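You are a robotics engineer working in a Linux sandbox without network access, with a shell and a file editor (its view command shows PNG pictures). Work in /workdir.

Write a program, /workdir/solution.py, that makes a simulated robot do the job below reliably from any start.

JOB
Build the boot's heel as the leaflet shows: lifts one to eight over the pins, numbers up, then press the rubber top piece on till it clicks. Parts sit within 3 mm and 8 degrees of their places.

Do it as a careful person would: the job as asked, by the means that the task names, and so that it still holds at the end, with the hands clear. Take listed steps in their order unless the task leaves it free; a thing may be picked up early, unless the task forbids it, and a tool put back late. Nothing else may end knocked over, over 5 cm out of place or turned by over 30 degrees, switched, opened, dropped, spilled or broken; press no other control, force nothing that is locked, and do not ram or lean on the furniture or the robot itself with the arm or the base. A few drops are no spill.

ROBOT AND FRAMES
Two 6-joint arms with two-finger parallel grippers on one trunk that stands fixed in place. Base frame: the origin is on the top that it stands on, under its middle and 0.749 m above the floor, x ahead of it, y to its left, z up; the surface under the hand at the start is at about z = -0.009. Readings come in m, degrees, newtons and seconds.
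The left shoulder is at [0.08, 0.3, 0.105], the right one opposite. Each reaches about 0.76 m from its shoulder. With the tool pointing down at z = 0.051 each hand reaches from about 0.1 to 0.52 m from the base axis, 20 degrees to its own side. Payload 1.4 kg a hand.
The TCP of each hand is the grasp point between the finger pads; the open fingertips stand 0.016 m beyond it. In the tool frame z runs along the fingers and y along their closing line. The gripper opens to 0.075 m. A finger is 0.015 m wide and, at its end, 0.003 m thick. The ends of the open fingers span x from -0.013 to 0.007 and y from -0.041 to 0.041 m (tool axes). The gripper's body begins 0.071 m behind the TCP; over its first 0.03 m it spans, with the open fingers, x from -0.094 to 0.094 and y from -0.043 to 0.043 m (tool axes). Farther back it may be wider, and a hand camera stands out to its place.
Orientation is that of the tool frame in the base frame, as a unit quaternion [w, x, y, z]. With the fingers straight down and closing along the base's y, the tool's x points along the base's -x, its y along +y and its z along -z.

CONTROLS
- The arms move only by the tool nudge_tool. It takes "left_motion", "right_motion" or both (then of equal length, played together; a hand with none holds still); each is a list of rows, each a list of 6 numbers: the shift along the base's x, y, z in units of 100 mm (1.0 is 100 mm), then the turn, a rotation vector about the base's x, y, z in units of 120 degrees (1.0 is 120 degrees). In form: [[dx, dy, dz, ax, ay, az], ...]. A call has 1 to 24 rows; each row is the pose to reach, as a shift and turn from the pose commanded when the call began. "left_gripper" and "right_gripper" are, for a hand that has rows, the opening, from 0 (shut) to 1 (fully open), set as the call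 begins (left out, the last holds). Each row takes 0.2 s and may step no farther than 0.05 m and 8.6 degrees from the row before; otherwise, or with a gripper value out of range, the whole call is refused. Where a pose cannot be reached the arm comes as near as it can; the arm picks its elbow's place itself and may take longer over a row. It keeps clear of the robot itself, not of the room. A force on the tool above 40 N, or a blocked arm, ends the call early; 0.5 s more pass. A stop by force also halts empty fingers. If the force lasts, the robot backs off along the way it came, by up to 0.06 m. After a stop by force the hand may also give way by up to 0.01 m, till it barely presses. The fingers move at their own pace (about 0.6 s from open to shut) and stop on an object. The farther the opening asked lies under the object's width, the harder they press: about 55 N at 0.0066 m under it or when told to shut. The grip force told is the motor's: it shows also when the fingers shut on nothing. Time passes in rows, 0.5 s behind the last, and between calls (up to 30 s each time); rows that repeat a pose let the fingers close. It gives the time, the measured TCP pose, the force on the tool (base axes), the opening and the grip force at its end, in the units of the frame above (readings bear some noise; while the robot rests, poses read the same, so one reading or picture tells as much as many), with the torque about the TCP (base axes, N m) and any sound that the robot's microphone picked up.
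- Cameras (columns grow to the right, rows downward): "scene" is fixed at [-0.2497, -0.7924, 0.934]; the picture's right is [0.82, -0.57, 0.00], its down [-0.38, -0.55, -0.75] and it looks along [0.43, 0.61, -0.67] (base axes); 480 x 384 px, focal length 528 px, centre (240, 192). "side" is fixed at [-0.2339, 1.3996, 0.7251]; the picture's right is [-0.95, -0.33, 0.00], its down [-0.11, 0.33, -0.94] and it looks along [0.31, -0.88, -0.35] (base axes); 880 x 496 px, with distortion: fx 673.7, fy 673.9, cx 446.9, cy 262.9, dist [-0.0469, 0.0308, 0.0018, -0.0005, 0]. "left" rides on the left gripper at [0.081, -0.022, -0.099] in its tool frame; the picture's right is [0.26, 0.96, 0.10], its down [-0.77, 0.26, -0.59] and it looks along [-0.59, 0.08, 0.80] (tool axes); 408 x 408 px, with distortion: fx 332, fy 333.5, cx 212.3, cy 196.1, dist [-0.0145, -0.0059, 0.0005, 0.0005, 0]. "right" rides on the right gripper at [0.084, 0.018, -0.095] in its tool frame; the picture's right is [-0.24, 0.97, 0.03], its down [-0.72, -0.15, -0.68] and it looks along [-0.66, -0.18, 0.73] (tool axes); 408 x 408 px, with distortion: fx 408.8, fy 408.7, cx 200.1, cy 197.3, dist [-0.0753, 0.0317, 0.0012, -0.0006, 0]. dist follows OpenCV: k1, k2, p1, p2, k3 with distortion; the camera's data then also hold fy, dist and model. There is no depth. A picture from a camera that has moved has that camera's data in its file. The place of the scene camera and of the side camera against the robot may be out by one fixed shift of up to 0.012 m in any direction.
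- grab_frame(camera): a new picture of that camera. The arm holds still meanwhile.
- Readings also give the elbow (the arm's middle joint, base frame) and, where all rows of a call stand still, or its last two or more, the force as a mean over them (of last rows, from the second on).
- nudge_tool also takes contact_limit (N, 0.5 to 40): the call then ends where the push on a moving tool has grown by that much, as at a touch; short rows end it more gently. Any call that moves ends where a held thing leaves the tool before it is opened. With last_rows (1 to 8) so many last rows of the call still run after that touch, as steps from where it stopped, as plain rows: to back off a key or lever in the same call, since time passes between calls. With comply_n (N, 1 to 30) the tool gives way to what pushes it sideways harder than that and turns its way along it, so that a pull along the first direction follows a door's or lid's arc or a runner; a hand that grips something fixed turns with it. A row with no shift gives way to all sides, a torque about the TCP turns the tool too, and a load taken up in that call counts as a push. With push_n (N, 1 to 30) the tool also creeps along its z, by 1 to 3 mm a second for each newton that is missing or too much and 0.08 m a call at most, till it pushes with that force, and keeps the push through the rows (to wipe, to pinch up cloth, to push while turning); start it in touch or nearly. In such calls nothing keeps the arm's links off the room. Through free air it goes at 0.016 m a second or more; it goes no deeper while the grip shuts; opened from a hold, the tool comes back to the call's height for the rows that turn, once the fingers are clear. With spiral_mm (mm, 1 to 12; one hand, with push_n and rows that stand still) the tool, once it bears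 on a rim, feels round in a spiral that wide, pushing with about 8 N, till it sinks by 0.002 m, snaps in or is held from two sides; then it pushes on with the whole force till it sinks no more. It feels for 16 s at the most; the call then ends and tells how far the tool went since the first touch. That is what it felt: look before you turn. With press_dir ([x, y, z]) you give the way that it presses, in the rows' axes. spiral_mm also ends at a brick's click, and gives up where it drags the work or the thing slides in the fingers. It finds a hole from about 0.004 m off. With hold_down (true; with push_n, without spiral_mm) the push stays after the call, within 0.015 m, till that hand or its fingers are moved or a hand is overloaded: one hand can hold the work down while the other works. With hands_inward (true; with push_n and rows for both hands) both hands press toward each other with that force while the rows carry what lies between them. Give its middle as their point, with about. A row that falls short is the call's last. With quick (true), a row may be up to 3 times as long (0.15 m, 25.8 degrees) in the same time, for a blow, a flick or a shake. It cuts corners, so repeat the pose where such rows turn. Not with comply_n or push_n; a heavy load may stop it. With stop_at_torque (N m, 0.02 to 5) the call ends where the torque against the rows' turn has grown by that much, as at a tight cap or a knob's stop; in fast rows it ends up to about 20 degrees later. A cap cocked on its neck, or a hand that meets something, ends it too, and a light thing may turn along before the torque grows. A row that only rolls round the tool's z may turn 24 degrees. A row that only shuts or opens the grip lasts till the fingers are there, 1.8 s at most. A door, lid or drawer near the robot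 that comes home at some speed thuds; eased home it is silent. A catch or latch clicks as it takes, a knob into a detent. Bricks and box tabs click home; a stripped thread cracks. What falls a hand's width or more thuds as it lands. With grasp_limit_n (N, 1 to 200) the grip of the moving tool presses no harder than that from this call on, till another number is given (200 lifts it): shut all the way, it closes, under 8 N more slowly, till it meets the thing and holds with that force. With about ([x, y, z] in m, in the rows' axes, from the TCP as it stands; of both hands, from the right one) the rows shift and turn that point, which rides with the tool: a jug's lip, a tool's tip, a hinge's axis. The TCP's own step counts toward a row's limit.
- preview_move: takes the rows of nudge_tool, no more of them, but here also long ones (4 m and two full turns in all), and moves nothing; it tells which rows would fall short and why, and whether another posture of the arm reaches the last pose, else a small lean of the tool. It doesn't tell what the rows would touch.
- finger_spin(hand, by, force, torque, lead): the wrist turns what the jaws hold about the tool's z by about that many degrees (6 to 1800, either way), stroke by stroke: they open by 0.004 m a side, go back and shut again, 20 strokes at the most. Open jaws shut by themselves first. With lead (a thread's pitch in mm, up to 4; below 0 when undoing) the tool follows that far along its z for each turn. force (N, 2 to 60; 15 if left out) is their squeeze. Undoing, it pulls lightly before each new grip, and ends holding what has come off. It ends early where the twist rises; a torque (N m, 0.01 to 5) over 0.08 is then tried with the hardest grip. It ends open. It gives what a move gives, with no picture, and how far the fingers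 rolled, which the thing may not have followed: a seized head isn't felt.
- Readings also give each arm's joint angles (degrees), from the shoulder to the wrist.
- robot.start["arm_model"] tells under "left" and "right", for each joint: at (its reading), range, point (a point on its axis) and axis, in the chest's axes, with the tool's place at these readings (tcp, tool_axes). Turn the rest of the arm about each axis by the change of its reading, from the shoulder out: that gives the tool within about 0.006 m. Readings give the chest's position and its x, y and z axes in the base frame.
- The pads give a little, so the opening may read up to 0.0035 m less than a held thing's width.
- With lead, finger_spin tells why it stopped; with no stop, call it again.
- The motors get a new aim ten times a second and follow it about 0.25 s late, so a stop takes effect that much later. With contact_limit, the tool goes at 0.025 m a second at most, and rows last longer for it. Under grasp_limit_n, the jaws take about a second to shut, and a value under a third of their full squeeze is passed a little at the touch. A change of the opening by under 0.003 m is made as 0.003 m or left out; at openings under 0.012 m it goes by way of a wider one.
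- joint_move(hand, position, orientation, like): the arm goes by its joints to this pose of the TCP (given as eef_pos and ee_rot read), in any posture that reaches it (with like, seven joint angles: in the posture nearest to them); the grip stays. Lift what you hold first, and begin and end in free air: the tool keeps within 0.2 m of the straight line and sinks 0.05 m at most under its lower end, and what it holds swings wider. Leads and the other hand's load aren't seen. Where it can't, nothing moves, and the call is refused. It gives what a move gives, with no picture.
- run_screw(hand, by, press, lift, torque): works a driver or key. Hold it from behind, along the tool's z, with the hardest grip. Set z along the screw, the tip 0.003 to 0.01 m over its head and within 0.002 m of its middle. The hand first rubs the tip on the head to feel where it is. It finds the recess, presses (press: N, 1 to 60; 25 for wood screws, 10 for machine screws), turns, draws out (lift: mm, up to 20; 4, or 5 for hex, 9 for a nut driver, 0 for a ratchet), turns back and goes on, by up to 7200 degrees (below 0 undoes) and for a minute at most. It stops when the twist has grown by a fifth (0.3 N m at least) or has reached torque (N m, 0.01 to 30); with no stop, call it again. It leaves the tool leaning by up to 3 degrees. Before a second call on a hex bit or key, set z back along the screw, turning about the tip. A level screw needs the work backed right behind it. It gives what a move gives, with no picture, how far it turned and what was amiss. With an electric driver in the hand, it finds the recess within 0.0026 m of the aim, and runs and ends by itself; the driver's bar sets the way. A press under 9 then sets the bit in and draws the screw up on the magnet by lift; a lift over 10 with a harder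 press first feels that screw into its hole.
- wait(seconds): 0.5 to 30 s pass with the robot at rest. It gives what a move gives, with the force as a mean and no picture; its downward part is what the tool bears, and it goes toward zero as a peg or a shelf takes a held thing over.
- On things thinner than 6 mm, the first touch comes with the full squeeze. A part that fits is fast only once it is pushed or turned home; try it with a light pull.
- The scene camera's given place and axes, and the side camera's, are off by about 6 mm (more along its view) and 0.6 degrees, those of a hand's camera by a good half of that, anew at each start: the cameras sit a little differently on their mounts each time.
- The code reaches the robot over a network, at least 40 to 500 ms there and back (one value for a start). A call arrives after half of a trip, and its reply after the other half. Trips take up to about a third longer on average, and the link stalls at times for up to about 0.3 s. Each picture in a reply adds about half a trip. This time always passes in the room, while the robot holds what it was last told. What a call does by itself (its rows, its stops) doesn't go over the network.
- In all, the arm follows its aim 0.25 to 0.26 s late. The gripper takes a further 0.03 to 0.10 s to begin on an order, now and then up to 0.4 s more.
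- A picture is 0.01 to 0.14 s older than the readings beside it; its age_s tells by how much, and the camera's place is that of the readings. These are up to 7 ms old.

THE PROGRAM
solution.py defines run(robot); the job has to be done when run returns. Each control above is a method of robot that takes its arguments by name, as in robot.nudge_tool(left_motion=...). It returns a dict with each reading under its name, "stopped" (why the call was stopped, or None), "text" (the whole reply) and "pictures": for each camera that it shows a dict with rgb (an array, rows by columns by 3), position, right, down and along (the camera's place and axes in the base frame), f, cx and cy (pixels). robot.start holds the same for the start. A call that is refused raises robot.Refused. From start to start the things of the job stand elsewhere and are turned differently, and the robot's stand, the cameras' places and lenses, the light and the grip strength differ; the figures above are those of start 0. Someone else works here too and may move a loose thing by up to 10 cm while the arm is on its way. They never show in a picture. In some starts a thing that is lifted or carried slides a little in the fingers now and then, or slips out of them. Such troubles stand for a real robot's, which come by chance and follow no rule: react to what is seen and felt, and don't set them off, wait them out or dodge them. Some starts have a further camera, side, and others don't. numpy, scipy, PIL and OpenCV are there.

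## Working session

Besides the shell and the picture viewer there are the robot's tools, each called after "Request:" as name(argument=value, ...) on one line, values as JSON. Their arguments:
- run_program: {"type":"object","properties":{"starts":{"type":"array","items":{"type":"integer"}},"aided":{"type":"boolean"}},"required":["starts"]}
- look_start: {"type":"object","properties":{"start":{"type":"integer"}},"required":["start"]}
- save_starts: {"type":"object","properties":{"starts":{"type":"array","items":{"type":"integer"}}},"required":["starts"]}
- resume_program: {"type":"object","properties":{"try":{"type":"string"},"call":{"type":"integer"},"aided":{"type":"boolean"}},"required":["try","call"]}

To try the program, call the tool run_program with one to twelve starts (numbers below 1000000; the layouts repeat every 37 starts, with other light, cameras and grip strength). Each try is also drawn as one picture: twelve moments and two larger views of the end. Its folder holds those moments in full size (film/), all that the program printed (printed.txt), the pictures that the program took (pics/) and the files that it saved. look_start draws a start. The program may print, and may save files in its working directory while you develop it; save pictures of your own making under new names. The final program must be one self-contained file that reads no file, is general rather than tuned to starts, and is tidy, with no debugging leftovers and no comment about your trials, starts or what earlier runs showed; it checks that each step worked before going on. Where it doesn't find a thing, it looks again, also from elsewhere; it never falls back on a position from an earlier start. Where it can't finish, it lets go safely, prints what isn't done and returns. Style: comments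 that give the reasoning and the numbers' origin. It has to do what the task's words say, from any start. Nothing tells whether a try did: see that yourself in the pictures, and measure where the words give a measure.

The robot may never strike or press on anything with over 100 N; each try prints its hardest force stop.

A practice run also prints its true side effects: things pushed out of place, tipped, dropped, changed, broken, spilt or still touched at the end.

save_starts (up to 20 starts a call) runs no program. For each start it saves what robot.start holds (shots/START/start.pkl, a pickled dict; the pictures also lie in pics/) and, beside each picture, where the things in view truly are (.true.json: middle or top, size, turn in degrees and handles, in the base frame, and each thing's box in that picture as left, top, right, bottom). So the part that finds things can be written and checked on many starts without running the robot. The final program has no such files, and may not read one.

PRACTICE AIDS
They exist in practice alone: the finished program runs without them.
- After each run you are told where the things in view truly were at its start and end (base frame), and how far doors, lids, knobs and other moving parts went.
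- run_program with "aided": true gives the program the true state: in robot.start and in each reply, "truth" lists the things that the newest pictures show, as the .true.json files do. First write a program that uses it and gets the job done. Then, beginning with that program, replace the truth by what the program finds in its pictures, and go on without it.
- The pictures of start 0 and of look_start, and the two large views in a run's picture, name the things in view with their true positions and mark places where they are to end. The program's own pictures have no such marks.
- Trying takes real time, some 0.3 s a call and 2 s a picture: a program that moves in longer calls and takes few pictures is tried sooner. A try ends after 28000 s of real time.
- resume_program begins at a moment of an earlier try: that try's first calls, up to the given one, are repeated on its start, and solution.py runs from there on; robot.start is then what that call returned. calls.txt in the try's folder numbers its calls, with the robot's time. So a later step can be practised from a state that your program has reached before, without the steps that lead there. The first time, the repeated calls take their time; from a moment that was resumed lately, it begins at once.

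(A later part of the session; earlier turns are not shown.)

```bash
cd /workdir/dev && head -c 29000 src/f_job.py
```

```text
# ---------------------------------------------------------------------------------- the job

Grasp = collections.namedtuple("Grasp", "arm tool opening cost doubt")  # tool: in the part's frame


class Moved(Trouble):
    """The part does not lie as the plan had it."""


def grip_depth(held):
    """How far the fingers reach below the top face of a part at this frame in the tool's frame."""
    return -apply(inv(held), PAD_END)[:, 2].min()


class Job(Bench):
    """Puts the parts on, one at a time: `number` is the part in work and `arm` the arm at it."""

    HOVER = 45 * MM                       # from here the camera has a part well in view

    def __init__(self, robot):
        super().__init__(robot)
        self.number, self.arm = 1, self.arms[0]
        self.taken_at = None              # the tool's frame when it shut on that part
        self.lost_at = None               # where to begin the search for a part
        self.failed = []                  # the grasps with which this part has not worked out
        self.uppermost = None             # the lift that went on last

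    def measure_heel(self):
        """Look at the pins from every side that each arm can reach."""
        views = []
        for arm in self.arms[::-1]:
            for q in self.viewpoints(arm, apply(self.heel.frame, 30 * MM * UP), 0.21):
                self.park_other(arm)
                self.travel(arm, q)
                views.append(arm.look())
                self.map.add(views[-1])
                self.note_lifts(views[-1], 30 * MM)
        lifts = [view.sightings for view in views]
        for reach in (14, 6, 5):
            for view, sightings in zip(views, lifts):
                pins = pin_sighting(view, self.heel.frame, self.map.scale, 0, reach)
                view.sightings = sightings + [(self.heel, pins)]
            self.map.fit(2, 30)
            self.map.fit()

    def place_of(self, number):
        """A part's frame on the finished heel."""
        height = (number - 1) * LIFT_THICK + part_size(number)[2]
        return raised(self.heel.frame, height * self.map.scale)

    def over_pins(self, gap):
        """The part's frame with this gap between its underside and the pins' tips."""
        height = PIN_LENGTH + part_size(self.number)[2]
        return raised(self.heel.frame, height * self.map.scale + gap)

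    def height_over(self, frame):
        return (self.arm.where() @ self.held)[2, 3] - frame[2, 3]

    def grasps(self, frame):
        """Ways to take the part by its edges, each with each arm. The last, far leant and near
        the flat edge, is for turning it over."""
        length, width, thick = part_size(self.number) * self.map.scale
        ribs = [home.frame[:3, 0] for home in self.homes
                if norm(home.frame[:3, 3] - frame[:3, 3]) < 12 * MM]
        middle = FLAT_EDGE * self.map.scale - length / 2
        ways = [(quarter, lean, middle * (quarter % 2))
                for quarter in range(4) for lean in np.arange(-24, 43, 6) * DEG]
        for quarter, lean, along in ways + [(2, 42 * DEG, 13 * MM)]:
            axes, lengthwise = tool_axes(quarter * 90 * DEG, lean), quarter % 2
            # A part caught by the fingers' very ends pops out. So they reach past its underside
            # where they run clear of the ribs, as far as the stack will allow, or else touch down.
            skew = min((abs(rib @ frame[:3, :3] @ axes[:, 1]) for rib in ribs), default=0.5)
            past = 4.5 * MM if skew < 0.3 else 2 * MM if skew > 0.95 else 0.5 * MM
            if self.number != TOP:
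                past = min(past, (PIN_LENGTH - self.number * LIFT_THICK) / 2)
            place = [along, 0, 0] - axes @ PAD_MIDDLE
            place[2] = -past - thick - (PAD_END @ axes[2]).min()
            for arm in self.arms:
                doubt = sum(4 * abs(axes[:, 1] @ grasp.tool[:3, 1])
                            + 8 * (grasp.arm is arm) / (1 + 3 * norm(axes - grasp.tool[:3, :3]).sum())
                            for grasp in self.failed)
                yield Grasp(arm, pose(axes, place), length if lengthwise else width,
                            2 * lengthwise + 12 * lean ** 2, doubt)

    def effort(self, grasp, frame, height):
        """How awkward it is to bring a part down to this frame from that much higher."""
        arm, cost, q = grasp.arm, 0, None
        for tool in (raised(frame @ grasp.tool, height), frame @ grasp.tool):
            q = arm.aim(tool, q)
            if q is None:
                return np.inf
            slack, room = arm.slack(q) - 1.5 * DEG, self.room(arm.balls(q)).min() + 5 * MM
            if min(slack, room) <= 0:
                return np.inf
            cost += 3 * DEG / slack + 10 * MM / room + 3 * norm(tool[:3, 3] - arm.points[0])
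        return cost

    def spots(self, arms):
        """Bare spots near the part and about 0.33 m from these shoulders, where a hand turns
        most freely."""
        others = np.array([thing.frame[:3, 3] for thing in self.parts.values()])
        spots = self.bare_spots[norm(self.bare_spots[:, None] - others).min(1) > 0.09]
        detour = 0.3 * norm(spots - self.parts[self.number].frame[:3, 3])
        detour += sum(abs(norm(spots - arm.points[0]) - 0.33) for arm in arms)
        return spots[np.argsort(detour)]

    def plan(self):
        """The grasp to take the part with, and the frame to lay it down at, or None to go on to
        the heel. It is laid down to tip it over, or where no grasp suits both ends of its way."""
        part, place = self.parts[self.number], self.place_of(self.number)
        frame, grasps, yaws = part.frame, list(self.grasps(part.frame)), np.arange(0, 360, 30) * DEG

        def with_effort(costs, frame, height=self.HOVER):
            return np.array([cost + self.effort(grasp, frame, height) if cost < np.inf else cost
                             for grasp, cost in zip(grasps, costs)])
        own = np.array([grasp.cost for grasp in grasps])
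        here = with_effort(own + [grasp.doubt for grasp in grasps], frame)
        for index, (arm, tool, *_) in enumerate(grasps):
            if here[index] < np.inf and frame[0, 3] < 0.28:       # near the robot's own body
                if "no clear posture" in arm.preview([arm.solve(raised(frame @ tool, -7 * MM))]):
                    here[index] = np.inf
        if part.upturned:                 # held 18 degrees past upright, with the hand off the mat
            ends = [flat_pose(spot + 48 * MM * UP, yaw) @ pose(rot([0, -108 * DEG, 0]))
                    for arm in self.arms for spot in self.spots([arm])[:12:3] for yaw in yaws]
            costs = np.array([with_effort(np.r_[own[:-2] + np.inf, own[-2:]], end) for end in ends])
        else:
            height = self.over_pins(20 * MM)[2, 3] - place[2, 3]
            ends, costs = [None], with_effort(np.r_[own[:-2], own[-2:] + np.inf], place, height)[None]
        there = costs.min(0)
        index = np.argmin(here + there - own)
        best = (here + there - own)[index], grasps[index], ends[costs[:, index].argmin()]
        spots = self.spots([grasps[here.argmin()].arm, grasps[there.argmin()].arm])[:20:2]
        rests = [(0, spot + UP * part_size(self.number)[2] * self.map.scale) for spot in spots]
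        on_mat = frame[2, 3] < self.map.bench + 11 * MM
        rests.insert(0 if on_mat else 3, (0 if on_mat else 6, frame[:3, 3]))
        for index, (risk, spot) in enumerate(rests):
            if best[0] < (14 if index == 0 else 18 + 2 * index) + min(g.doubt for g in grasps):
                break
            for yaw in yaws:
                rest = flat_pose(spot, yaw_of(frame) + yaw)
                first = with_effort(here + risk + with_effort(there, rest).min(), rest)
                if first.min() < best[0]:
                    best = first.min(), grasps[first.argmin()], rest
        if best[0] == np.inf:
            raise Trouble("no arm can bring it to the heel")
        return best[1:]

    def observe(self, arm):
        """Take a picture, bring the map up to date, and tell whether it shows the part loose."""
        view, number, scale = arm.look(), self.number, self.map.scale

        def sighted():
            return any(thing is self.parts.get(number) for thing, _ in view.sightings)
        self.map.add(view)
        if self.stacked:                  # behind the pins, that lift's number could be misread
            view.hide(apply(self.uppermost.frame, circle(8 * MM, 6)))
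        if number not in self.parts:      # the leaflet has drawings of the parts
            view.hide(apply(self.leaflet @ pose(rot([0, LEAFLET_LEAN, 0])),
                            [[0, y, z] for y in (-0.2, 0.2) for z in (0.03, 0.3)]))
        self.note_lifts(view)
        if number != TOP and not sighted():
            self.note_upturned_lift(view, number)
        thing = self.parts.get(number)
        if thing and (thing.tilt > DEG or not sighted()):     # the outline shows in shadow too
            spread = np.r_[np.full(3, 3 * MM + thing.leeway / 3), np.full(2, DEG + 2 * thing.tilt), 4 * DEG]
            frame = fit_part(view, thing.frame, scale, number, spread)
            if outline_support(view, frame, scale, number) > 0.75:
                view.sightings.append((thing, part_sighting(view, frame, scale, number)))
        if number == TOP and not sighted():
            self.note_top_piece(view)
        self.map.fit(2, 30)
        self.refit([view])
        if sighted():
            upturned = shows_underside(view, self.parts[number].frame, scale, number)
            if upturned is not None:
                self.parts[number].upturned = upturned
        return sighted()

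    def search(self):
        """Look where the part was last, then all over the bench, and once it is found, from
        two more sides."""
        def around(point):
            stops = [(arm, q) for arm in self.arms for q in self.viewpoints(arm, point, 0.24)]
            return sorted(stops, key=lambda stop: stop[0] is not self.arm)

        def shows_from(arm, q):
            with contextlib.suppress(Trouble):
                self.park_other(arm)
                self.arm = arm
                self.travel(arm, q, OPEN)
                return self.observe(arm)
        stops = [] if self.lost_at is None else around(np.r_[self.lost_at[:2], self.map.bench + 0.06])
        stops += [(arm, q) for reach in (0, 25) for arm in self.arms for q in sweep_postures(reach)
                  if self.room(arm.balls(q)).min() > 20 * MM]
        if not any(shows_from(*stop) for stop in stops):
            raise Trouble("it is nowhere to be seen")
        for stop in around(self.parts[self.number].frame[:3, 3])[:4:2]:
            shows_from(*stop)

    def take(self, grasp):
        """Come down over the part in two steps, with a look at each, then grip and lift it."""
        arm, planned = grasp.arm, copy.copy(self.parts[self.number])
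        self.arm, self.lost_at, arm.clicked = arm, planned.frame[:3, 3], False
        self.park_other(arm)
        self.travel(arm, arm.aim(raised(planned.frame @ grasp.tool, self.HOVER)), OPEN)
        for near in (False, True):
            if not self.observe(arm):
                del self.parts[self.number]
                raise Moved("it is no longer where it was")
            part = self.parts[self.number]
            change = change_to(part.frame, planned.frame)
            if (norm(change[:3]) > (4 if near else 12) * MM or norm(change[3:]) > 10 * DEG
                    or part.upturned != planned.upturned):
                raise Moved("it lies otherwise than before")
            if not near:
                planned = copy.copy(part)
                arm.land(raised(part.frame @ grasp.tool, 16 * MM), MM)
        arm.grip(grasp.opening + 16 * MM)
        arm.lower((part.frame @ grasp.tool)[2, 3])
        if grip_depth(inv(arm.where()) @ part.frame) < 3 * MM:
            raise Trouble("the fingers do not get down beside it")
        arm.grip(0)
        del self.parts[self.number]
        if not -MM < grasp.opening - arm.read("width") < GIVE:
            raise Trouble("the fingers did not shut on its edges")
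        self.taken_at = arm.where()
        self.held = inv(self.taken_at) @ part.frame
        arm.rise(self.HOVER)
        self.rise_clear()
        self.see_held()

    def see_held(self):
        """Measure how the part sits in the fingers. Gives the view, with the part masked out.
        One picture hardly tells the part's distance, so that stays as it was at the grasp."""
        arm, number, scale = self.arm, self.number, self.map.scale
        view = arm.look()
        self.map.add(view)
        view.hide_hand(self.map.mount(arm), PAD_HULL)
        sight = unit((self.held - self.map.mount(arm))[:3, 3] * [1, 0, 1])
        axes = view.tool[:3, :3] @ np.c_[sight, [0, 1, 0], np.cross(sight, [0, 1, 0])]
        spread = [0.01 * MM, 2 * MM, 2 * MM, 0.3 * DEG, 3 * DEG, 0.1 * DEG]
        fits = [fit_part(view, view.tool @ self.held, scale, number, spread, axes, reaches)
                for reaches in ((5, 4, 3), (14, 9, 5, 4, 3))]
        frame = max(fits, key=lambda fit: outline_support(view, fit, scale, number))
        if outline_support(view, frame, scale, number) < 0.45:
            raise Trouble("it does not sit well in the fingers")
        self.held = inv(view.tool) @ frame
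        if grip_depth(self.held) < 1.5 * MM:
            raise Trouble("it is about to slip from the fingers")
        view.hide_hand(self.map.mount(arm))
        outline = part_outline(number)[0]
        view.hide(apply(frame, np.vstack([outline, outline - UP * part_size(number)[2]]) * scale))
        return view

    def lay_down(self, tool, drop=0):
        """Let go of the part with the tool at this frame, from where it settles by `drop`."""
        arm = self.arm
        self.travel(arm, arm.aim(raised(tool, self.HOVER)))
        arm.land(raised(tool, 12 * MM), 1.5 * MM)
        arm.rise(tool[2, 3] + 1.5 * MM - arm.where()[2, 3], 3 * MM)
        arm.grip(arm.read("width") + 20 * MM)
        rest, self.held, self.lost_at = tool @ self.held, None, tool[:3, 3]
        arm.rise(self.HOVER)
        if rest[2, 2] > 0.9:
            self.parts[self.number] = self.lying_at(raised(rest, -drop), MM)
            self.observe(arm)

    def note_heel(self, view, shift=np.zeros(3)):
        """Tie a view to the heel by what shows of the pins and of the uppermost lift. `shift`
        tells where these are to be sought, if not where the map has them."""
        scale, covered = self.map.scale, self.stacked * LIFT_THICK
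        for moved, reach in ((pose(place=shift), 4 if self.stacked else 9), (np.eye(4), 3)):
            view.sightings = []
            if covered < PIN_LENGTH - 5 * MM:
                pins = pin_sighting(view, moved @ self.heel.frame, scale, covered, reach + 1)
                view.sightings.append((self.heel, pins))
            if self.stacked:
                edges = part_sighting(view, moved @ self.uppermost.frame, scale, self.stacked, reach)
                view.sightings.append((self.uppermost, edges))
            self.map.fit(1, 30)
            self.map.fit(2)

    def approach(self):
        """Carry the part to over the heel, so high and so far beyond it that the uppermost
        lift's number shows under its near edge."""
        arm, camera = self.arm, (inv(self.held) @ self.arm.mount)[:3, 3]
        gap = 22 * MM + max(self.stacked - 2, 0) * LIFT_THICK
        hidden = max(45 * MM - (norm(camera[:2]) - 28 * MM) * 55 * MM / camera[2], 0)
        for beyond in (hidden * bool(self.stacked), 0):
            frame = self.over_pins(20 * MM) @ pose(place=-beyond * unit(camera * [1, 1, 0]))
            q = arm.aim(frame @ inv(self.held))
            if q is not None:
                q = arm.stroke(q, gap - 20 * MM, 10 * MM)[-1]
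                if self.room(arm.balls(q)).min() > 10 * MM:
                    break
        self.travel(arm, q)
        view = self.see_held()
        if self.stacked:
            match, shift = find_number(view, self.uppermost.frame, self.map.scale, self.stacked)
            if match > NUMBER_MATCH:
                self.note_heel(view, shift)

    def line_up(self, beyond):
        """Hold the part just over the pins, or that far beyond them as the camera looks. One
        picture shows both, so the arm's errors cancel."""
        arm, unread = self.arm, np.zeros(6)       # what the picture shows and the readings do not
        aside = beyond * unit((arm.where() @ (self.held - arm.mount))[:3, 3] * [1, 1, 0])
        for _ in range(4):
            goal = nudged(self.over_pins(6 * MM) @ inv(self.held), np.r_[aside, 0, 0, 0] - unread)
            arm.land(goal)
            view = self.see_held()
            self.note_heel(view)
            unread = change_to(view.tool, arm.where())
            if norm(change_to(self.heel.frame, view.tool @ self.held)[:2] + aside[:2]) < 0.7 * MM:
                break

    def set_on_pins(self):
        """Set the part down lightly till its holes take the pins, which they do from 1.8 mm off.
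        The camera is better than that across its view but not along it, so each further try
        lies nearer or farther; a part that comes to rest lower than expected is nearer than it
        seemed. Feeling round comes last, as its push bends the soft wrist."""
        arm, side = self.arm, 0
        self.approach()
        for attempt, beyond in enumerate(np.array([0, 1.8, -1.8, 3.8, -3.8, 0]) * MM):
            self.line_up(side * beyond)
            arm.rise(-min(19 * MM, self.height_over(self.place_of(self.number))), 2 * MM)
            if attempt >= 3 and not self.is_on_pins():
                arm.press(8, spiral_mm=4)
            if self.is_on_pins():
                return
            side = side or (1 if self.height_over(self.over_pins(0)) < 0 else -1)
            arm.rise(-self.height_over(self.over_pins(25 * MM)), 4 * MM)
        raise Trouble("its holes do not find the pins")

    def is_on_pins(self):
        """The top piece sinks by 3.8 mm before its sockets bind; a lift slides on freely."""
        view, depth = self.see_held(), -self.height_over(self.over_pins(0))
        frame = view.tool @ self.held
        if norm((frame - self.heel.frame)[:2, 3]) > 10 * MM:
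            raise Trouble("it has slid off the pins")
        if self.number == TOP:
            return depth > 2 * MM
        return depth > 9 * MM or (depth > 3 * MM and pins_in_holes(view, frame, self.map.scale))

    def thread(self):
        """Bring a lift down the pins, till it or the fingers are just over the stack."""
        self.set_on_pins()
        past = max(grip_depth(self.held) - LIFT_THICK, 0)
        self.arm.rise(min(past + MM - self.height_over(self.place_of(self.number)), 0), 4 * MM)

    def press_on(self):
        """Set the top piece on the pins' tips, then press harder and harder till it clicks."""
        self.set_on_pins()
        self.arm.press(8, 16, 24, 30, 30)
        if not self.arm.clicked:
            raise Trouble("it does not click")
        self.arm.press(20)                # to be sure that it bears on the lifts all round

    def let_go(self):
        self.held = None
        self.arm.grip(OPEN)
        self.arm.rise(self.HOVER)

    def rise_clear(self):
        """Go straight up till the hand may move sideways; it stays some 12 mm under its command."""
        place = self.map.true_tool(self.arm, self.arm.q)[:3, 3]
        at_heel = norm((place - self.heel.frame[:3, 3])[:2]) < 0.06
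        height = (self.heel.frame[2, 3] + 0.105 if at_heel else self.map.bench + 0.06) - place[2]
        if height > 0:
            self.arm.rise(height)

    def lies_home(self):
        """Look whether the part lies in its place on the heel, and if so book it."""
        view, place, scale = self.arm.look(), self.place_of(self.number), self.map.scale
        self.map.add(view)
        self.rise_clear()
        if self.number == TOP:
            frame = fit_part(view, place, scale, TOP, [MM, MM, MM, DEG / 2, DEG / 2, 3 * DEG])
            if self.arm.clicked and outline_support(view, frame, scale, TOP) > 0.6:
                self.stacked = TOP
        else:
            match, shift = find_number(view, place, scale, self.number, 3 * MM)
            if match > NUMBER_MATCH:
                self.stacked = self.number
                self.uppermost = Thing(place, self.number * LIFT_THICK, heel=self.heel)
                self.note_heel(view, shift)
        return self.stacked == self.number

    def check_heel(self):
        """Whether the part lies home, as seen from where the hand is or from another side."""
        if self.lies_home():
            return True
        for q in self.viewpoints(self.arm, self.place_of(self.number)[:3, 3], 0.2):
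            self.travel(self.arm, q)
            if self.lies_home():
                return True
        return False

    def recover(self):
        """Get the hand empty and clear; a part that it still holds goes back where it lay."""
        arm = self.arm
        if self.held is not None:
            with contextlib.suppress(Trouble):
                arm.grip(0)
                if arm.read("width") > part_size(self.number)[1] * self.map.scale - GIVE:
                    self.rise_clear()
                    self.lay_down(self.taken_at)
            self.lost_at = arm.where()[:3, 3]
        with contextlib.suppress(Trouble):
            self.let_go()
            arm.relax()                   # a move that fell short has taken the command with it

    def put_on(self, number):
        """Get one part onto the heel, beginning anew whenever a step has not worked."""
        self.number, self.lost_at, self.failed = number, None, []
        for _ in range(12):
            if number not in self.parts:
                self.search()
            grasp, rest = self.plan()
            try:
                self.take(grasp)
                if rest is not None:
                    past = max(grip_depth(self.held) - part_size(number)[2], 0)
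                    self.lay_down(raised(rest @ inv(self.held), past), past)
                    self.failed = []
                    continue
                self.lost_at = self.heel.frame[:3, 3]
                (self.press_on if number == TOP else self.thread)()
                self.let_go()
            except Trouble as trouble:
                print(f"Part {number}: {trouble}.")
                if not isinstance(trouble, Moved):
                    self.failed.append(grasp)
                self.recover()
            if norm((self.lost_at - self.heel.frame[:3, 3])[:2]) < 0.04 and self.check_heel():
                return
        raise Trouble("twelve attempts have failed")


def run(robot):
    job = Job(robot)
    try:
        job.survey()
        job.measure_heel()
        for number in range(1, TOP + 1):
            job.put_on(number)
        print("The heel is built: eight lifts, and the top piece has clicked home.")
    except Trouble as trouble:
        names = [f"lift {number}" for number in range(job.stacked + 1, TOP)] + ["the top piece"]
        print(f"Stopped at {names[0]}: {trouble}. Not on the heel: {', '.join(names)}.")
    with contextlib.suppress(Trouble):
        job.park_other(None)
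```

```bash
cd /workdir/dev && cat src/b_see.py
```

```text
# ---------------------------------------------------------------------------------- pictures

class View:
    """One hand-camera picture. `pose` is the best guess at where the camera truly was."""

    def __init__(self, picture, arm, q, lag, width):
        self.rgb = np.asarray(picture["rgb"], np.uint8)
        self.focal = np.array([picture["f"], picture.get("fy", picture["f"])])
        self.centre = np.array([picture["cx"], picture["cy"]]) - 0.5
        self.dist = np.asarray(picture.get("dist", np.zeros(5)), float)
        self.pose = camera_pose(picture)
        self.arm, self.lag, self.width = arm, lag, width
        self.q = arm.ik(self.pose @ inv(arm.mount), q)    # finer than the rounded joint readings
        self.free = np.ones(self.rgb.shape[:2], np.uint8)
        self.sightings = []

    def project(self, points, camera=None):
        local = apply(inv(self.pose if camera is None else camera), points)
        x, y = np.moveaxis(local[..., :2] / np.maximum(local[..., 2:], 0.005), -1, 0)
        k1, k2, p1, p2, k3 = self.dist
        r2 = np.minimum(x * x + y * y, 1.0)               # the lens model ends with the picture
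        gain = 1 + r2 * (k1 + r2 * (k2 + r2 * k3)) + 2 * np.clip(p1 * y + p2 * x, -0.01, 0.01)
        return np.stack([x * gain + p2 * r2, y * gain + p1 * r2], -1) * self.focal + self.centre

    def sample(self, pixels, image=None):
        image = np.asarray(self.rgb if image is None else image, np.float32)
        flat = np.clip(pixels.reshape(-1, 2), -9, 9999).astype(np.float32)
        rows = np.resize(flat, (len(flat) // 256 + 1, 256, 2))    # remap wants a picture's shape
        values = cv2.remap(image, rows, None, cv2.INTER_LINEAR)
        return values.reshape(-1, *image.shape[2:])[:len(flat)].reshape(
            pixels.shape[:-1] + image.shape[2:])

    def shows(self, pixels):
        return self.sample(pixels, self.free) > 0.99

    def hide(self, points, camera=None, rim=3):
        """Leave out of account what lies behind the convex hull of these points."""
        hull = cv2.convexHull(self.project(points, camera).round().astype(np.int32))
        cv2.fillConvexPoly(self.free, hull, 0)
        cv2.polylines(self.free, [hull], True, 0, 2 * rim)

    def hide_hand(self, mount, hull=FINGER_HULL):
        self.free[:] = 0
        self.free[2:-2, 2:-2] = 1
        self.hide(GRIPPER_FRONT, mount)
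        for side in (-1, 1):
            self.hide((hull + [0, self.width / 2, 0]) * [1, side, 1], mount)


class Sighting:
    """Points of a thing (in its frame, at middle size) seen at pixels, along given directions."""

    def __init__(self, points, pixels, normals, sigma):
        self.points, self.pixels, self.normals = points, pixels, normals
        self.sigma = np.broadcast_to(sigma, len(points))

    def __add__(self, other):
        return Sighting(*(np.concatenate([vars(self)[key], vars(other)[key]])
                          for key in ("points", "pixels", "normals", "sigma")))

    def misfit(self, view, frame, scale, camera=None):
        """Residuals in sigmas, their gradients by the points' places, and those places."""
        places = apply(frame, self.points * scale)
        probes = places + np.vstack([np.zeros(3), 1e-5 * np.eye(3)])[:, None]
        miss = ((view.project(probes, camera) - self.pixels) * self.normals).sum(-1) / self.sigma
        return miss[0], (miss[1:] - miss[0]).T / 1e-5, places


def spot_sighting(points, pixels, sigma):
    return Sighting(np.repeat(points, 2, 0), np.repeat(pixels, 2, 0),
                    np.tile(np.eye(2), (len(points), 1)), sigma)


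def by_change(gradient, places, origin):
    """Gradients by the points' places, turned into gradients by a change of their frame."""
    return np.c_[gradient, np.cross(places - origin, gradient)]


def find_fingertips(views):
    """The fingers stand still in the picture while the mat passes behind them."""
    view = views[0]
    mat = np.percentile([v.rgb[..., 1] - v.rgb[..., 0].astype(np.float32) for v in views], 80, 0)
    low, high = np.percentile(mat, [8, 70])
    labels = ndimage.label(mat < low + 0.45 * (high - low))[0]
    tips, pixels = [], []
    for side in (-1, 1):
        tip = (FINGER_TIP + [0, view.width / 2, 0]) * [1, side, 1]
        end, root = view.project([tip, tip - [0.015, 0, 0.03]], view.arm.mount)
        label = labels[tuple(np.clip(root[::-1].astype(int), 0, np.array(mat.shape) - 1))]
        finger = np.argwhere(labels == label)[:, ::-1]
        finger = finger[norm(finger - end) < 60]
        if label and len(finger):
            along = unit(end - root)
            reach = finger @ along
            apex = finger[reach > reach.max() - 1.5].mean(0)
            if norm(apex - end) < 45 and apex.min() > 3 and apex[0] < mat.shape[1] - 4:
                tips.append(tip)
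                pixels.append(apex + along * (reach.max() - apex @ along + 0.3))
    return spot_sighting(np.reshape(tips, (-1, 3)), np.reshape(pixels, (-1, 2)), 0.8)


def centre_hole(view, frame, place):
    """The middle of the dark round hole near this place in the frame's plane, or None."""
    spots = grid(4.4 * MM, 4.4 * MM, 0.2 * MM)
    radius = norm(spots)
    for _ in range(3):
        pixels = view.project(place + spots @ frame[:3, :3].T)
        red = view.sample(pixels, view.rgb[..., 0])
        dark = np.median(red[radius < 1.8 * MM])
        light = np.median(red[abs(radius - 4 * MM) < 0.4 * MM])
        if dark > 0.8 * light or not view.shows(pixels[radius < 3 * MM]).all():
            return None
        weight = np.clip(0.5 + ((dark + light) / 2 - red) / (0.4 * (light - dark) + 1), 0, 1)
        weight *= radius < 3.8 * MM
        place = place + frame[:3, :3] @ np.tensordot(weight, spots, 2) / weight.sum()
    misshape = abs(weight - (radius < HOLE_RADIUS)).sum() / (radius < HOLE_RADIUS).sum()
    return place if misshape < 0.5 else None


@functools.lru_cache(None)
def glyph(number):
    """A number's ink on the points of number_field(), about as blurred as a camera shows it."""
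    ink = np.array([[".+#".find(c) / 2 for c in row.split()[number - 1]]
                    for row in NUMBERS.strip().split("\n")], np.float32)
    ink = np.pad(ink.repeat(4, 0).repeat(4, 1), [(9, 9), (5, 5)])
    return blur(cv2.resize(ink, None, fx=0.5, fy=0.5, interpolation=cv2.INTER_AREA), 1.3)


def number_field(margin=0):
    """Points on the print, which shows half a millimetre over the bevelled edges."""
    return grid(6 * MM + margin, 9 * MM + margin, 0.5 * MM) + 0.5 * MM * UP


def strokes(view, frame, scale, margin=0):
    """The dark and the light strokes between a lift's holes, rid of shadows. Even numbers are
    printed dark on light leather, and odd ones light on dark."""
    pixels = view.project(apply(frame, number_field(margin + 4 * MM) * scale))
    face = blur(np.log(view.sample(pixels, view.rgb[..., 1]) + 15), 0.8)
    disc = cv2.getStructuringElement(cv2.MORPH_ELLIPSE, (17, 17))
    return [(cv2.morphologyEx(face, kind, disc) * view.shows(pixels))[8:-8, 8:-8]
            for kind in (cv2.MORPH_BLACKHAT, cv2.MORPH_TOPHAT)]


def number_scores(view, frame, scale):
    """How well the face between the holes matches each number."""
    marks = strokes(view, frame, scale, 0.5 * MM)
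    scores = [cv2.matchTemplate(marks[number % 2], glyph(number), cv2.TM_CCOEFF_NORMED).max()
              for number in range(1, TOP)]
    shown = view.shows(view.project(apply(frame, number_field() * scale))).mean() > 0.9
    return np.array(scores) * shown


def find_number(view, frame, scale, number, reach=7 * MM):
    """Seek the number of a lift on the pins near this frame: (match, shift of the frame).
    The stack's layers are too much alike to tell by their edges which is the uppermost."""
    behind = -unit(apply(inv(frame), view.pose[:3, 3]) * [1, 1, 0])
    apart = number_field() - HOLES[:, None, None]
    apart -= behind * np.maximum(apart @ behind, 0)[..., None]
    beside_pins = (norm(apart).min(0) > PIN_RADIUS + MM).astype(np.float32)
    match = cv2.matchTemplate(strokes(view, frame, scale, reach)[number % 2], glyph(number),
                              cv2.TM_CCOEFF_NORMED, mask=beside_pins)
    match = np.where(abs(match) <= 1, match, 0)
    shift = grid(reach, reach, 0.5 * MM).reshape(-1, 3)[match.argmax()]
    return match.max(), frame[:3, :3] @ shift * scale


def hole_sighting(view, frame, scale):
    """A hole's middle is found to 0.1 pixel. Light on its wall makes it seem 0.2 mm deeper
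    and shifts it by some 0.07 mm."""
    sigma = 0.1 + 0.07 * MM * view.focal[0] / norm(frame[:3, 3] - view.pose[:3, 3])
    return spot_sighting(HOLES - 0.2 * MM * UP, view.project(apply(frame, HOLES * scale)), sigma)


def find_hole_pairs(view, plane, reach):
    """Pairs of holes within `reach` of the plane's origin, each way round: (frame, scale)."""
    places = apply(plane, grid(reach, reach, 0.8 * MM))
    pixels = view.project(places)
    red = blur(np.log(view.sample(pixels, view.rgb[..., 0]) + 15), 0.7)
    rim = np.min([np.roll(red, step, (0, 1)) for step in circle(5, 12)[:, :2].round().astype(int)],
                 axis=0)
    darker = blur(rim - blur(red, 1.3), 0.9) * view.shows(pixels)
    holes = [centre_hole(view, plane, places[index]) for index in peaks(darker, 9, 0.1)[:40]]
    for first, second in itertools.permutations([h for h in holes if h is not None], 2):
        scale = norm(second - first) / norm(HOLES[1] - HOLES[0])
        if 0.8 < scale < 1.22:
            ahead, normal = unit(second - first), plane[:3, 2]
            yield pose(np.c_[ahead, np.cross(normal, ahead), normal], (first + second) / 2), scale


def shows_underside(view, frame, scale, number):
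    """A lift's underside is blank. The top piece's has two sockets, a quarter darker than the
    rubber round them, where its tread differs by a twentieth at most."""
    if not view.shows(view.project(apply(frame, number_field() * [2.6, 1, 0] * scale))).all():
        return None
    if number != TOP:
        return np.percentile(strokes(view, frame, scale)[number % 2][:, 4:-4], 90) < 0.12

    def light(radius):
        spots = apply(frame, (HOLES[:, None] + circle(radius, 12)) * scale)
        return np.log(view.sample(view.project(spots)) + 10).mean((1, 2))
    return (light(5 * MM) - light(1.2 * MM)).min() > 0.15


def find_upturned_lift(view, plane, reach, number):
    """A blank face with this lift's holes and outline: (frame, scale), or None."""
    best = 0.75, None
    for frame, scale in find_hole_pairs(view, plane, reach):
        if shows_underside(view, frame, scale, number):
            fit = fit_part(view, frame, scale, number, [0.2 * MM] * 3 + [8 * DEG, 8 * DEG, DEG])
            support = outline_support(view, fit, scale, number)
            if support > best[0]:
                best = support, (frame, scale)
    return best[1]


def find_lifts(view, plane, reach):
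    """The lifts whose numbers show in about this plane: {number: (frame, scale)}."""
    found, best = {}, {}
    for frame, scale in find_hole_pairs(view, plane, reach):
        scores = number_scores(view, frame, scale)
        number = int(scores.argmax()) + 1
        if scores.max() > 0.8:
            merit = scores.max() + 0.5 * outline_support(view, frame, scale, number)
            if merit > best.get(number, 0):               # the outline tells an 8's way round
                best[number], found[number] = merit, (frame, scale)
    return {number: lift for number, lift in found.items()
            if all(best[number] >= best[other] or norm(lift[0][:3, 3] - rival[0][:3, 3]) > 5 * MM
                   for other, rival in found.items())}


def edge_profiles(view, frame, scale, points, tangents, reach):
    """Looks across a thing's edges. Gives their pixels and normals, the steps along the normals
    (half pixels, out to `reach`) and the colour's change per pixel, against the brightness."""
    pixels = view.project(apply(frame, points * scale))
    along = unit(view.project(apply(frame, points * scale + tangents * 0.1 * MM)) - pixels)
    normals = along[:, ::-1] * [-1, 1]
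    steps = np.arange(-2 * reach, 2 * reach + 1) / 2
    spots = (pixels[:, None, None] + normals[:, None, None] * steps[:, None, None]
             + along[:, None, None] * np.arange(-2, 3)[:, None])
    colours = view.sample(spots).mean(2)
    change = norm(ndimage.gaussian_filter1d(colours, 1.4, axis=1, order=1, mode="nearest")) * 2
    change /= norm(colours).mean(1, keepdims=True) + 50
    return pixels, normals, steps, change * view.shows(spots).all(2)


def crests(profiles, steps, weights):
    """The step at which each profile has its best crest, and the crest's height."""
    before, middle, after = profiles[:, :-2], profiles[:, 1:-1], profiles[:, 2:]
    height = middle * (middle >= np.maximum(before, after)) * (np.minimum(before, after) > 0)
    shift = 0.25 * (after - before) / np.maximum(2 * middle - before - after, 1e-9)
    best = np.arange(len(profiles)), (height * weights[..., 1:-1]).argmax(1)
    return (steps[1:-1] + shift)[best], height[best]


def edge_sighting(view, frame, scale, points, tangents, reach, sigma):
    pixels, normals, steps, change = edge_profiles(view, frame, scale, points, tangents, reach)
    offset, height = crests(change, steps, 1 / (1 + (steps / reach) ** 2))
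    clear = height > 0.015
    return Sighting(points[clear], (pixels + normals * offset[:, None])[clear], normals[clear], sigma)


def part_edges(view, frame, scale, number):
    """Points and tangents of the edges that show: round the top face, and the bottom's near
    side. On black rubber only the silhouette counts, and so does a wall too thin to make out.
    The edges are bevelled, so they show a few tenths of a millimetre inside the part."""
    points, tangents = part_outline(number)
    outward = np.cross(tangents, UP)
    points = points - 0.1 * MM * outward
    camera = apply(inv(frame), view.pose[:3, 3])
    facing = (outward * unit(camera - points * scale)).sum(1)
    wall = facing * LIFT_THICK * view.focal[0] / norm(camera)
    top = (facing < 0) | (wall > 5) & (number != TOP)
    points = np.vstack([(points - np.outer(np.where(facing > 0, 0.35, 0.13), MM * UP))[top],
                        points[facing > 0] - UP * (part_size(number)[2] - 0.2 * MM)])
    shown = view.shows(view.project(apply(frame, points * scale)))
    return points[shown], np.vstack([tangents[top], tangents[facing > 0]])[shown]


def part_sighting(view, frame, scale, number, reach=3):
    return edge_sighting(view, frame, scale, *part_edges(view, frame, scale, number), reach, 1)


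def outline_support(view, frame, scale, number):
    """The share of a part's edges that the picture has within about a pixel."""
    miss = part_sighting(view, frame, scale, number, 4).misfit(view, frame, scale)[0]
    return np.exp(-miss ** 2 / 4).sum() / max(len(part_edges(view, frame, scale, number)[0]), 25)


def fit_part(view, frame, scale, number, spread, axes=np.eye(3), reaches=(12, 8, 5, 3)):
    """The frame at which a part matches one picture. `spread` tells how far the given frame
    may be off, along and about the axes."""
    guess, stiffness = frame, np.kron(np.eye(2), axes.T) / np.array(spread)[:, None]
    for reach in reaches:
        sighting = part_sighting(view, frame, scale, number, reach)
        for _ in range(3):
            miss, gradient, places = sighting.misfit(view, frame, scale)
            weight = (1 + (4 * miss * sighting.sigma / reach) ** 2) ** -0.5
            rows = np.vstack([by_change(gradient, places, frame[:3, 3]) * weight[:, None], stiffness])
            misses = np.r_[miss * weight, stiffness @ change_to(frame, guess)]
            frame = nudged(frame, -np.linalg.lstsq(rows, misses, rcond=None)[0])
    return frame


def pin_sighting(view, heel, scale, covered, reach):
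    """The pins' sides above the height up to which lifts cover them; on the bare sole also the
    pins' feet. Their tips are left out: they shine, and melt into the leaflet behind them."""
    camera = apply(inv(heel), view.pose[:3, 3])
    toward = unit(camera * [1, 1, 0])
    across = np.cross(UP, toward)
    sides = sorted((hole + way * PIN_RADIUS * across for hole in HOLES for way in (-1, 1)),
                   key=across.dot)
    if abs(HOLES[0] @ across) < PIN_RADIUS + MM:          # one pin stands before the other
        sides = sides[::3]
    points = np.array([side + UP * height for side in sides
                       for height in np.arange(covered + MM, PIN_LENGTH - 3 * MM, 3 * MM)])
    pixels, normals, steps, change = edge_profiles(view, heel, scale, points, UP, reach)
    shift = steps[np.sqrt(change).sum(0).argmax()]
    offset, height = crests(change, steps, abs(steps - shift) <= 3)
    clear = height > 0.015
    sighting = Sighting(points[clear], (pixels + normals * offset[:, None])[clear], normals[clear], 1)
    if not covered:
        heel = heel @ pose(place=across * shift * norm(camera - 0.025 * UP) / view.focal[0])
        feet = edge_sighting(view, heel, scale, HOLES + toward * PIN_RADIUS, across, reach, 0.5)
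        sighting += feet
    return sighting


def pins_in_holes(view, frame, scale):
    """Whether both holes of a lift are filled with steel, which is bluer than the leather."""
    def blueness(points):
        red, _, blue = view.sample(view.project(apply(frame, (HOLES[:, None] + points) * scale))).mean(1).T
        return np.log((blue + 8) / (red + 8))
    beside = np.array([[0, y, 0] for y in (-7, -5.5, 5.5, 7)]) * MM
    return (blueness(circle(0.7 * MM, 6) + MM * UP) - blueness(beside)).min() > 0.12


def match_shape(views, cue, centre, reach, step, inside, outside, yaws=np.arange(0, 360, 3) * DEG):
    """The level frame near `centre` at which cue(rgb) is high at the inside points and low at
    the outside points in all views. The points lie on a few heights."""
    places = centre + grid(reach, reach, step)
    points = np.vstack([inside, outside])
    weights = np.r_[np.full(len(inside), 1 / len(inside)), np.full(len(outside), -1 / len(outside))]
    cues = [cue(view.rgb.astype(np.float32)) for view in views]
    layers = {}
    for height in np.unique(points[:, 2]):
        pixels = [view.project(places + UP * height) for view in views]
        shown = np.array([view.shows(spots) for view, spots in zip(views, pixels)])
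        values = np.array([view.sample(*pair) for view, pair in zip(views, zip(pixels, cues))])
        layers[height] = ((values - 0.4) * shown).sum(0) / (shown.sum(0) + 0.3)
    half, best = int(norm(points[:, :2]).max() / step) + 1, (-1, None)
    for yaw in yaws:
        columns, rows = (half + (points @ rot(UP * yaw).T)[:, :2] / [step, -step]).round().astype(int).T
        score = 0
        for height, layer in layers.items():
            kernel = np.zeros((2 * half + 1, 2 * half + 1))
            np.add.at(kernel, (rows, columns), weights * (points[:, 2] == height))
            score = score + cv2.filter2D(layer, -1, kernel, borderType=cv2.BORDER_CONSTANT)
        if score.max() > best[0]:
            best = score.max(), flat_pose(places.reshape(-1, 3)[score.argmax()], yaw)
    return best


def find_heel(views, centre, scale):
    """The heel's frame: first by the sole's outline, then by the two pins on it."""
    def warm(rgb):                        # the sole is far redder than blue, unlike mat and stand
        return np.clip((rgb[..., 0] - rgb[..., 2]) / (rgb[..., 0] + rgb[..., 2] + 20) / 0.15, 0, 1)

    def thin_dark(rgb):
        red = blur(np.log(rgb[..., 0] + 15), 0.7)
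        return np.minimum(cv2.morphologyEx(red, cv2.MORPH_BLACKHAT, np.ones((11, 11))) / 0.4, 1)
    points = (grid(0.135, 0.07, 4 * MM) + [0.075, 0.013, 0]).reshape(-1, 3)
    points[:, 2] = np.digitize(points[:, 0], [0.05, 0.09]) * 0.012      # the forefoot is higher
    depth = np.array([cv2.pointPolygonTest(np.float32(SOLE / MM), point[:2] / MM, True)
                      for point in points])
    sole = match_shape(views, warm, centre, 0.3, 3 * MM,
                       points[depth > 0] * scale, points[(depth < 0) & (depth > -14)] * scale)[1]
    views = [view for view in views if view.shows(view.project(sole[:3, 3]))]
    pins = np.vstack([HOLES * scale + UP * height * MM for height in (2, 7, 12, 20)])
    around = np.vstack([pin + circle(6 * MM, 4) for pin in pins[:2]] + [pins[:2] - UP * 9 * MM] * 4)
    return match_shape(views, thin_dark, sole[:3, 3], 35 * MM, 0.7 * MM, pins, around,
                       yaw_of(sole) + np.arange(-5, 6) * DEG)[1]


def find_leaflet(views, bench):
    """The frame at the middle of the white leaflet's foot, with x the way that it leans."""
    def white(rgb):
        return np.clip((rgb.min(2) / (rgb.max(2) + 1) - 0.75) / 0.15, 0, 1) * (rgb.max(2) > 110)
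    (width, length), slope = LEAFLET_SIZE, np.tan(LEAFLET_LEAN)
    heights = np.linspace(0, 0.8 * length * np.cos(LEAFLET_LEAN), 4) + 0.015
    across = np.linspace(-0.47, 0.47, 21) * width
    beside = [[z * slope, side * 0.55 * width, z] for z in heights for side in (-1, 1)]
    return match_shape(views, white, np.array([0.45, 0, bench]), 0.65, 10 * MM,
                       np.array([[z * slope, y, z] for z in heights for y in across]),
                       np.array(beside + [[-0.025, y, heights[0]] for y in across]))


def mat_counts(views, places):
    """For each place: how many views show it, and how many of them show the green or blue mat."""
    shown = mat = 0
    for view in views:
        pixels = view.project(places)
        red, green, _ = np.moveaxis(view.sample(pixels, blur(view.rgb, 1.5)), -1, 0)
        shown += view.shows(pixels)
        mat += view.shows(pixels) & (green > 1.15 * red + 8)
    return shown, mat


def find_top_piece(view, plane, reach, scale):
    """The frame of the black part if it lies in about this plane, else None."""
    places = apply(plane, grid(reach, reach, 2 * MM))
    pixels = view.project(places - UP * TOP_THICK / 2)
    shown, rgb = view.shows(pixels), view.sample(pixels)
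    light, colour = np.log(rgb.max(-1) + 15), np.ptp(rgb, axis=-1) / (rgb.max(-1) + 15)

    def ring(image, radius):
        return [np.roll(image, step, (0, 1)) for step in circle(radius, 16)[:, :2].round().astype(int)]
    core = np.sort(ring(np.where(shown, light, 6), 7) + ring(light, 3), axis=0)[-5]
    darker = np.clip(np.sort(ring(light * shown, 16), axis=0)[5] - core, 0, 1)
    # Rubber is grey and lies on something coloured, unlike brown lifts or the leaflet's drawings.
    darker *= np.mean(ring(colour, 16), 0) > np.mean(ring(colour, 5), 0) + 0.08
    best = 0.86, None
    for index in peaks(blur(darker, 1.5), 15, 0.2)[:3]:
        for yaw in np.arange(0, 360, 45) * DEG:
            frame = fit_part(view, flat_pose(places[index], yaw), scale, TOP,
                             [5 * MM, 5 * MM, 3 * MM, DEG, DEG, 30 * DEG])
            support = outline_support(view, frame, scale, TOP)
            if support > best[0]:
                best = support, frame
    return best[1]
```

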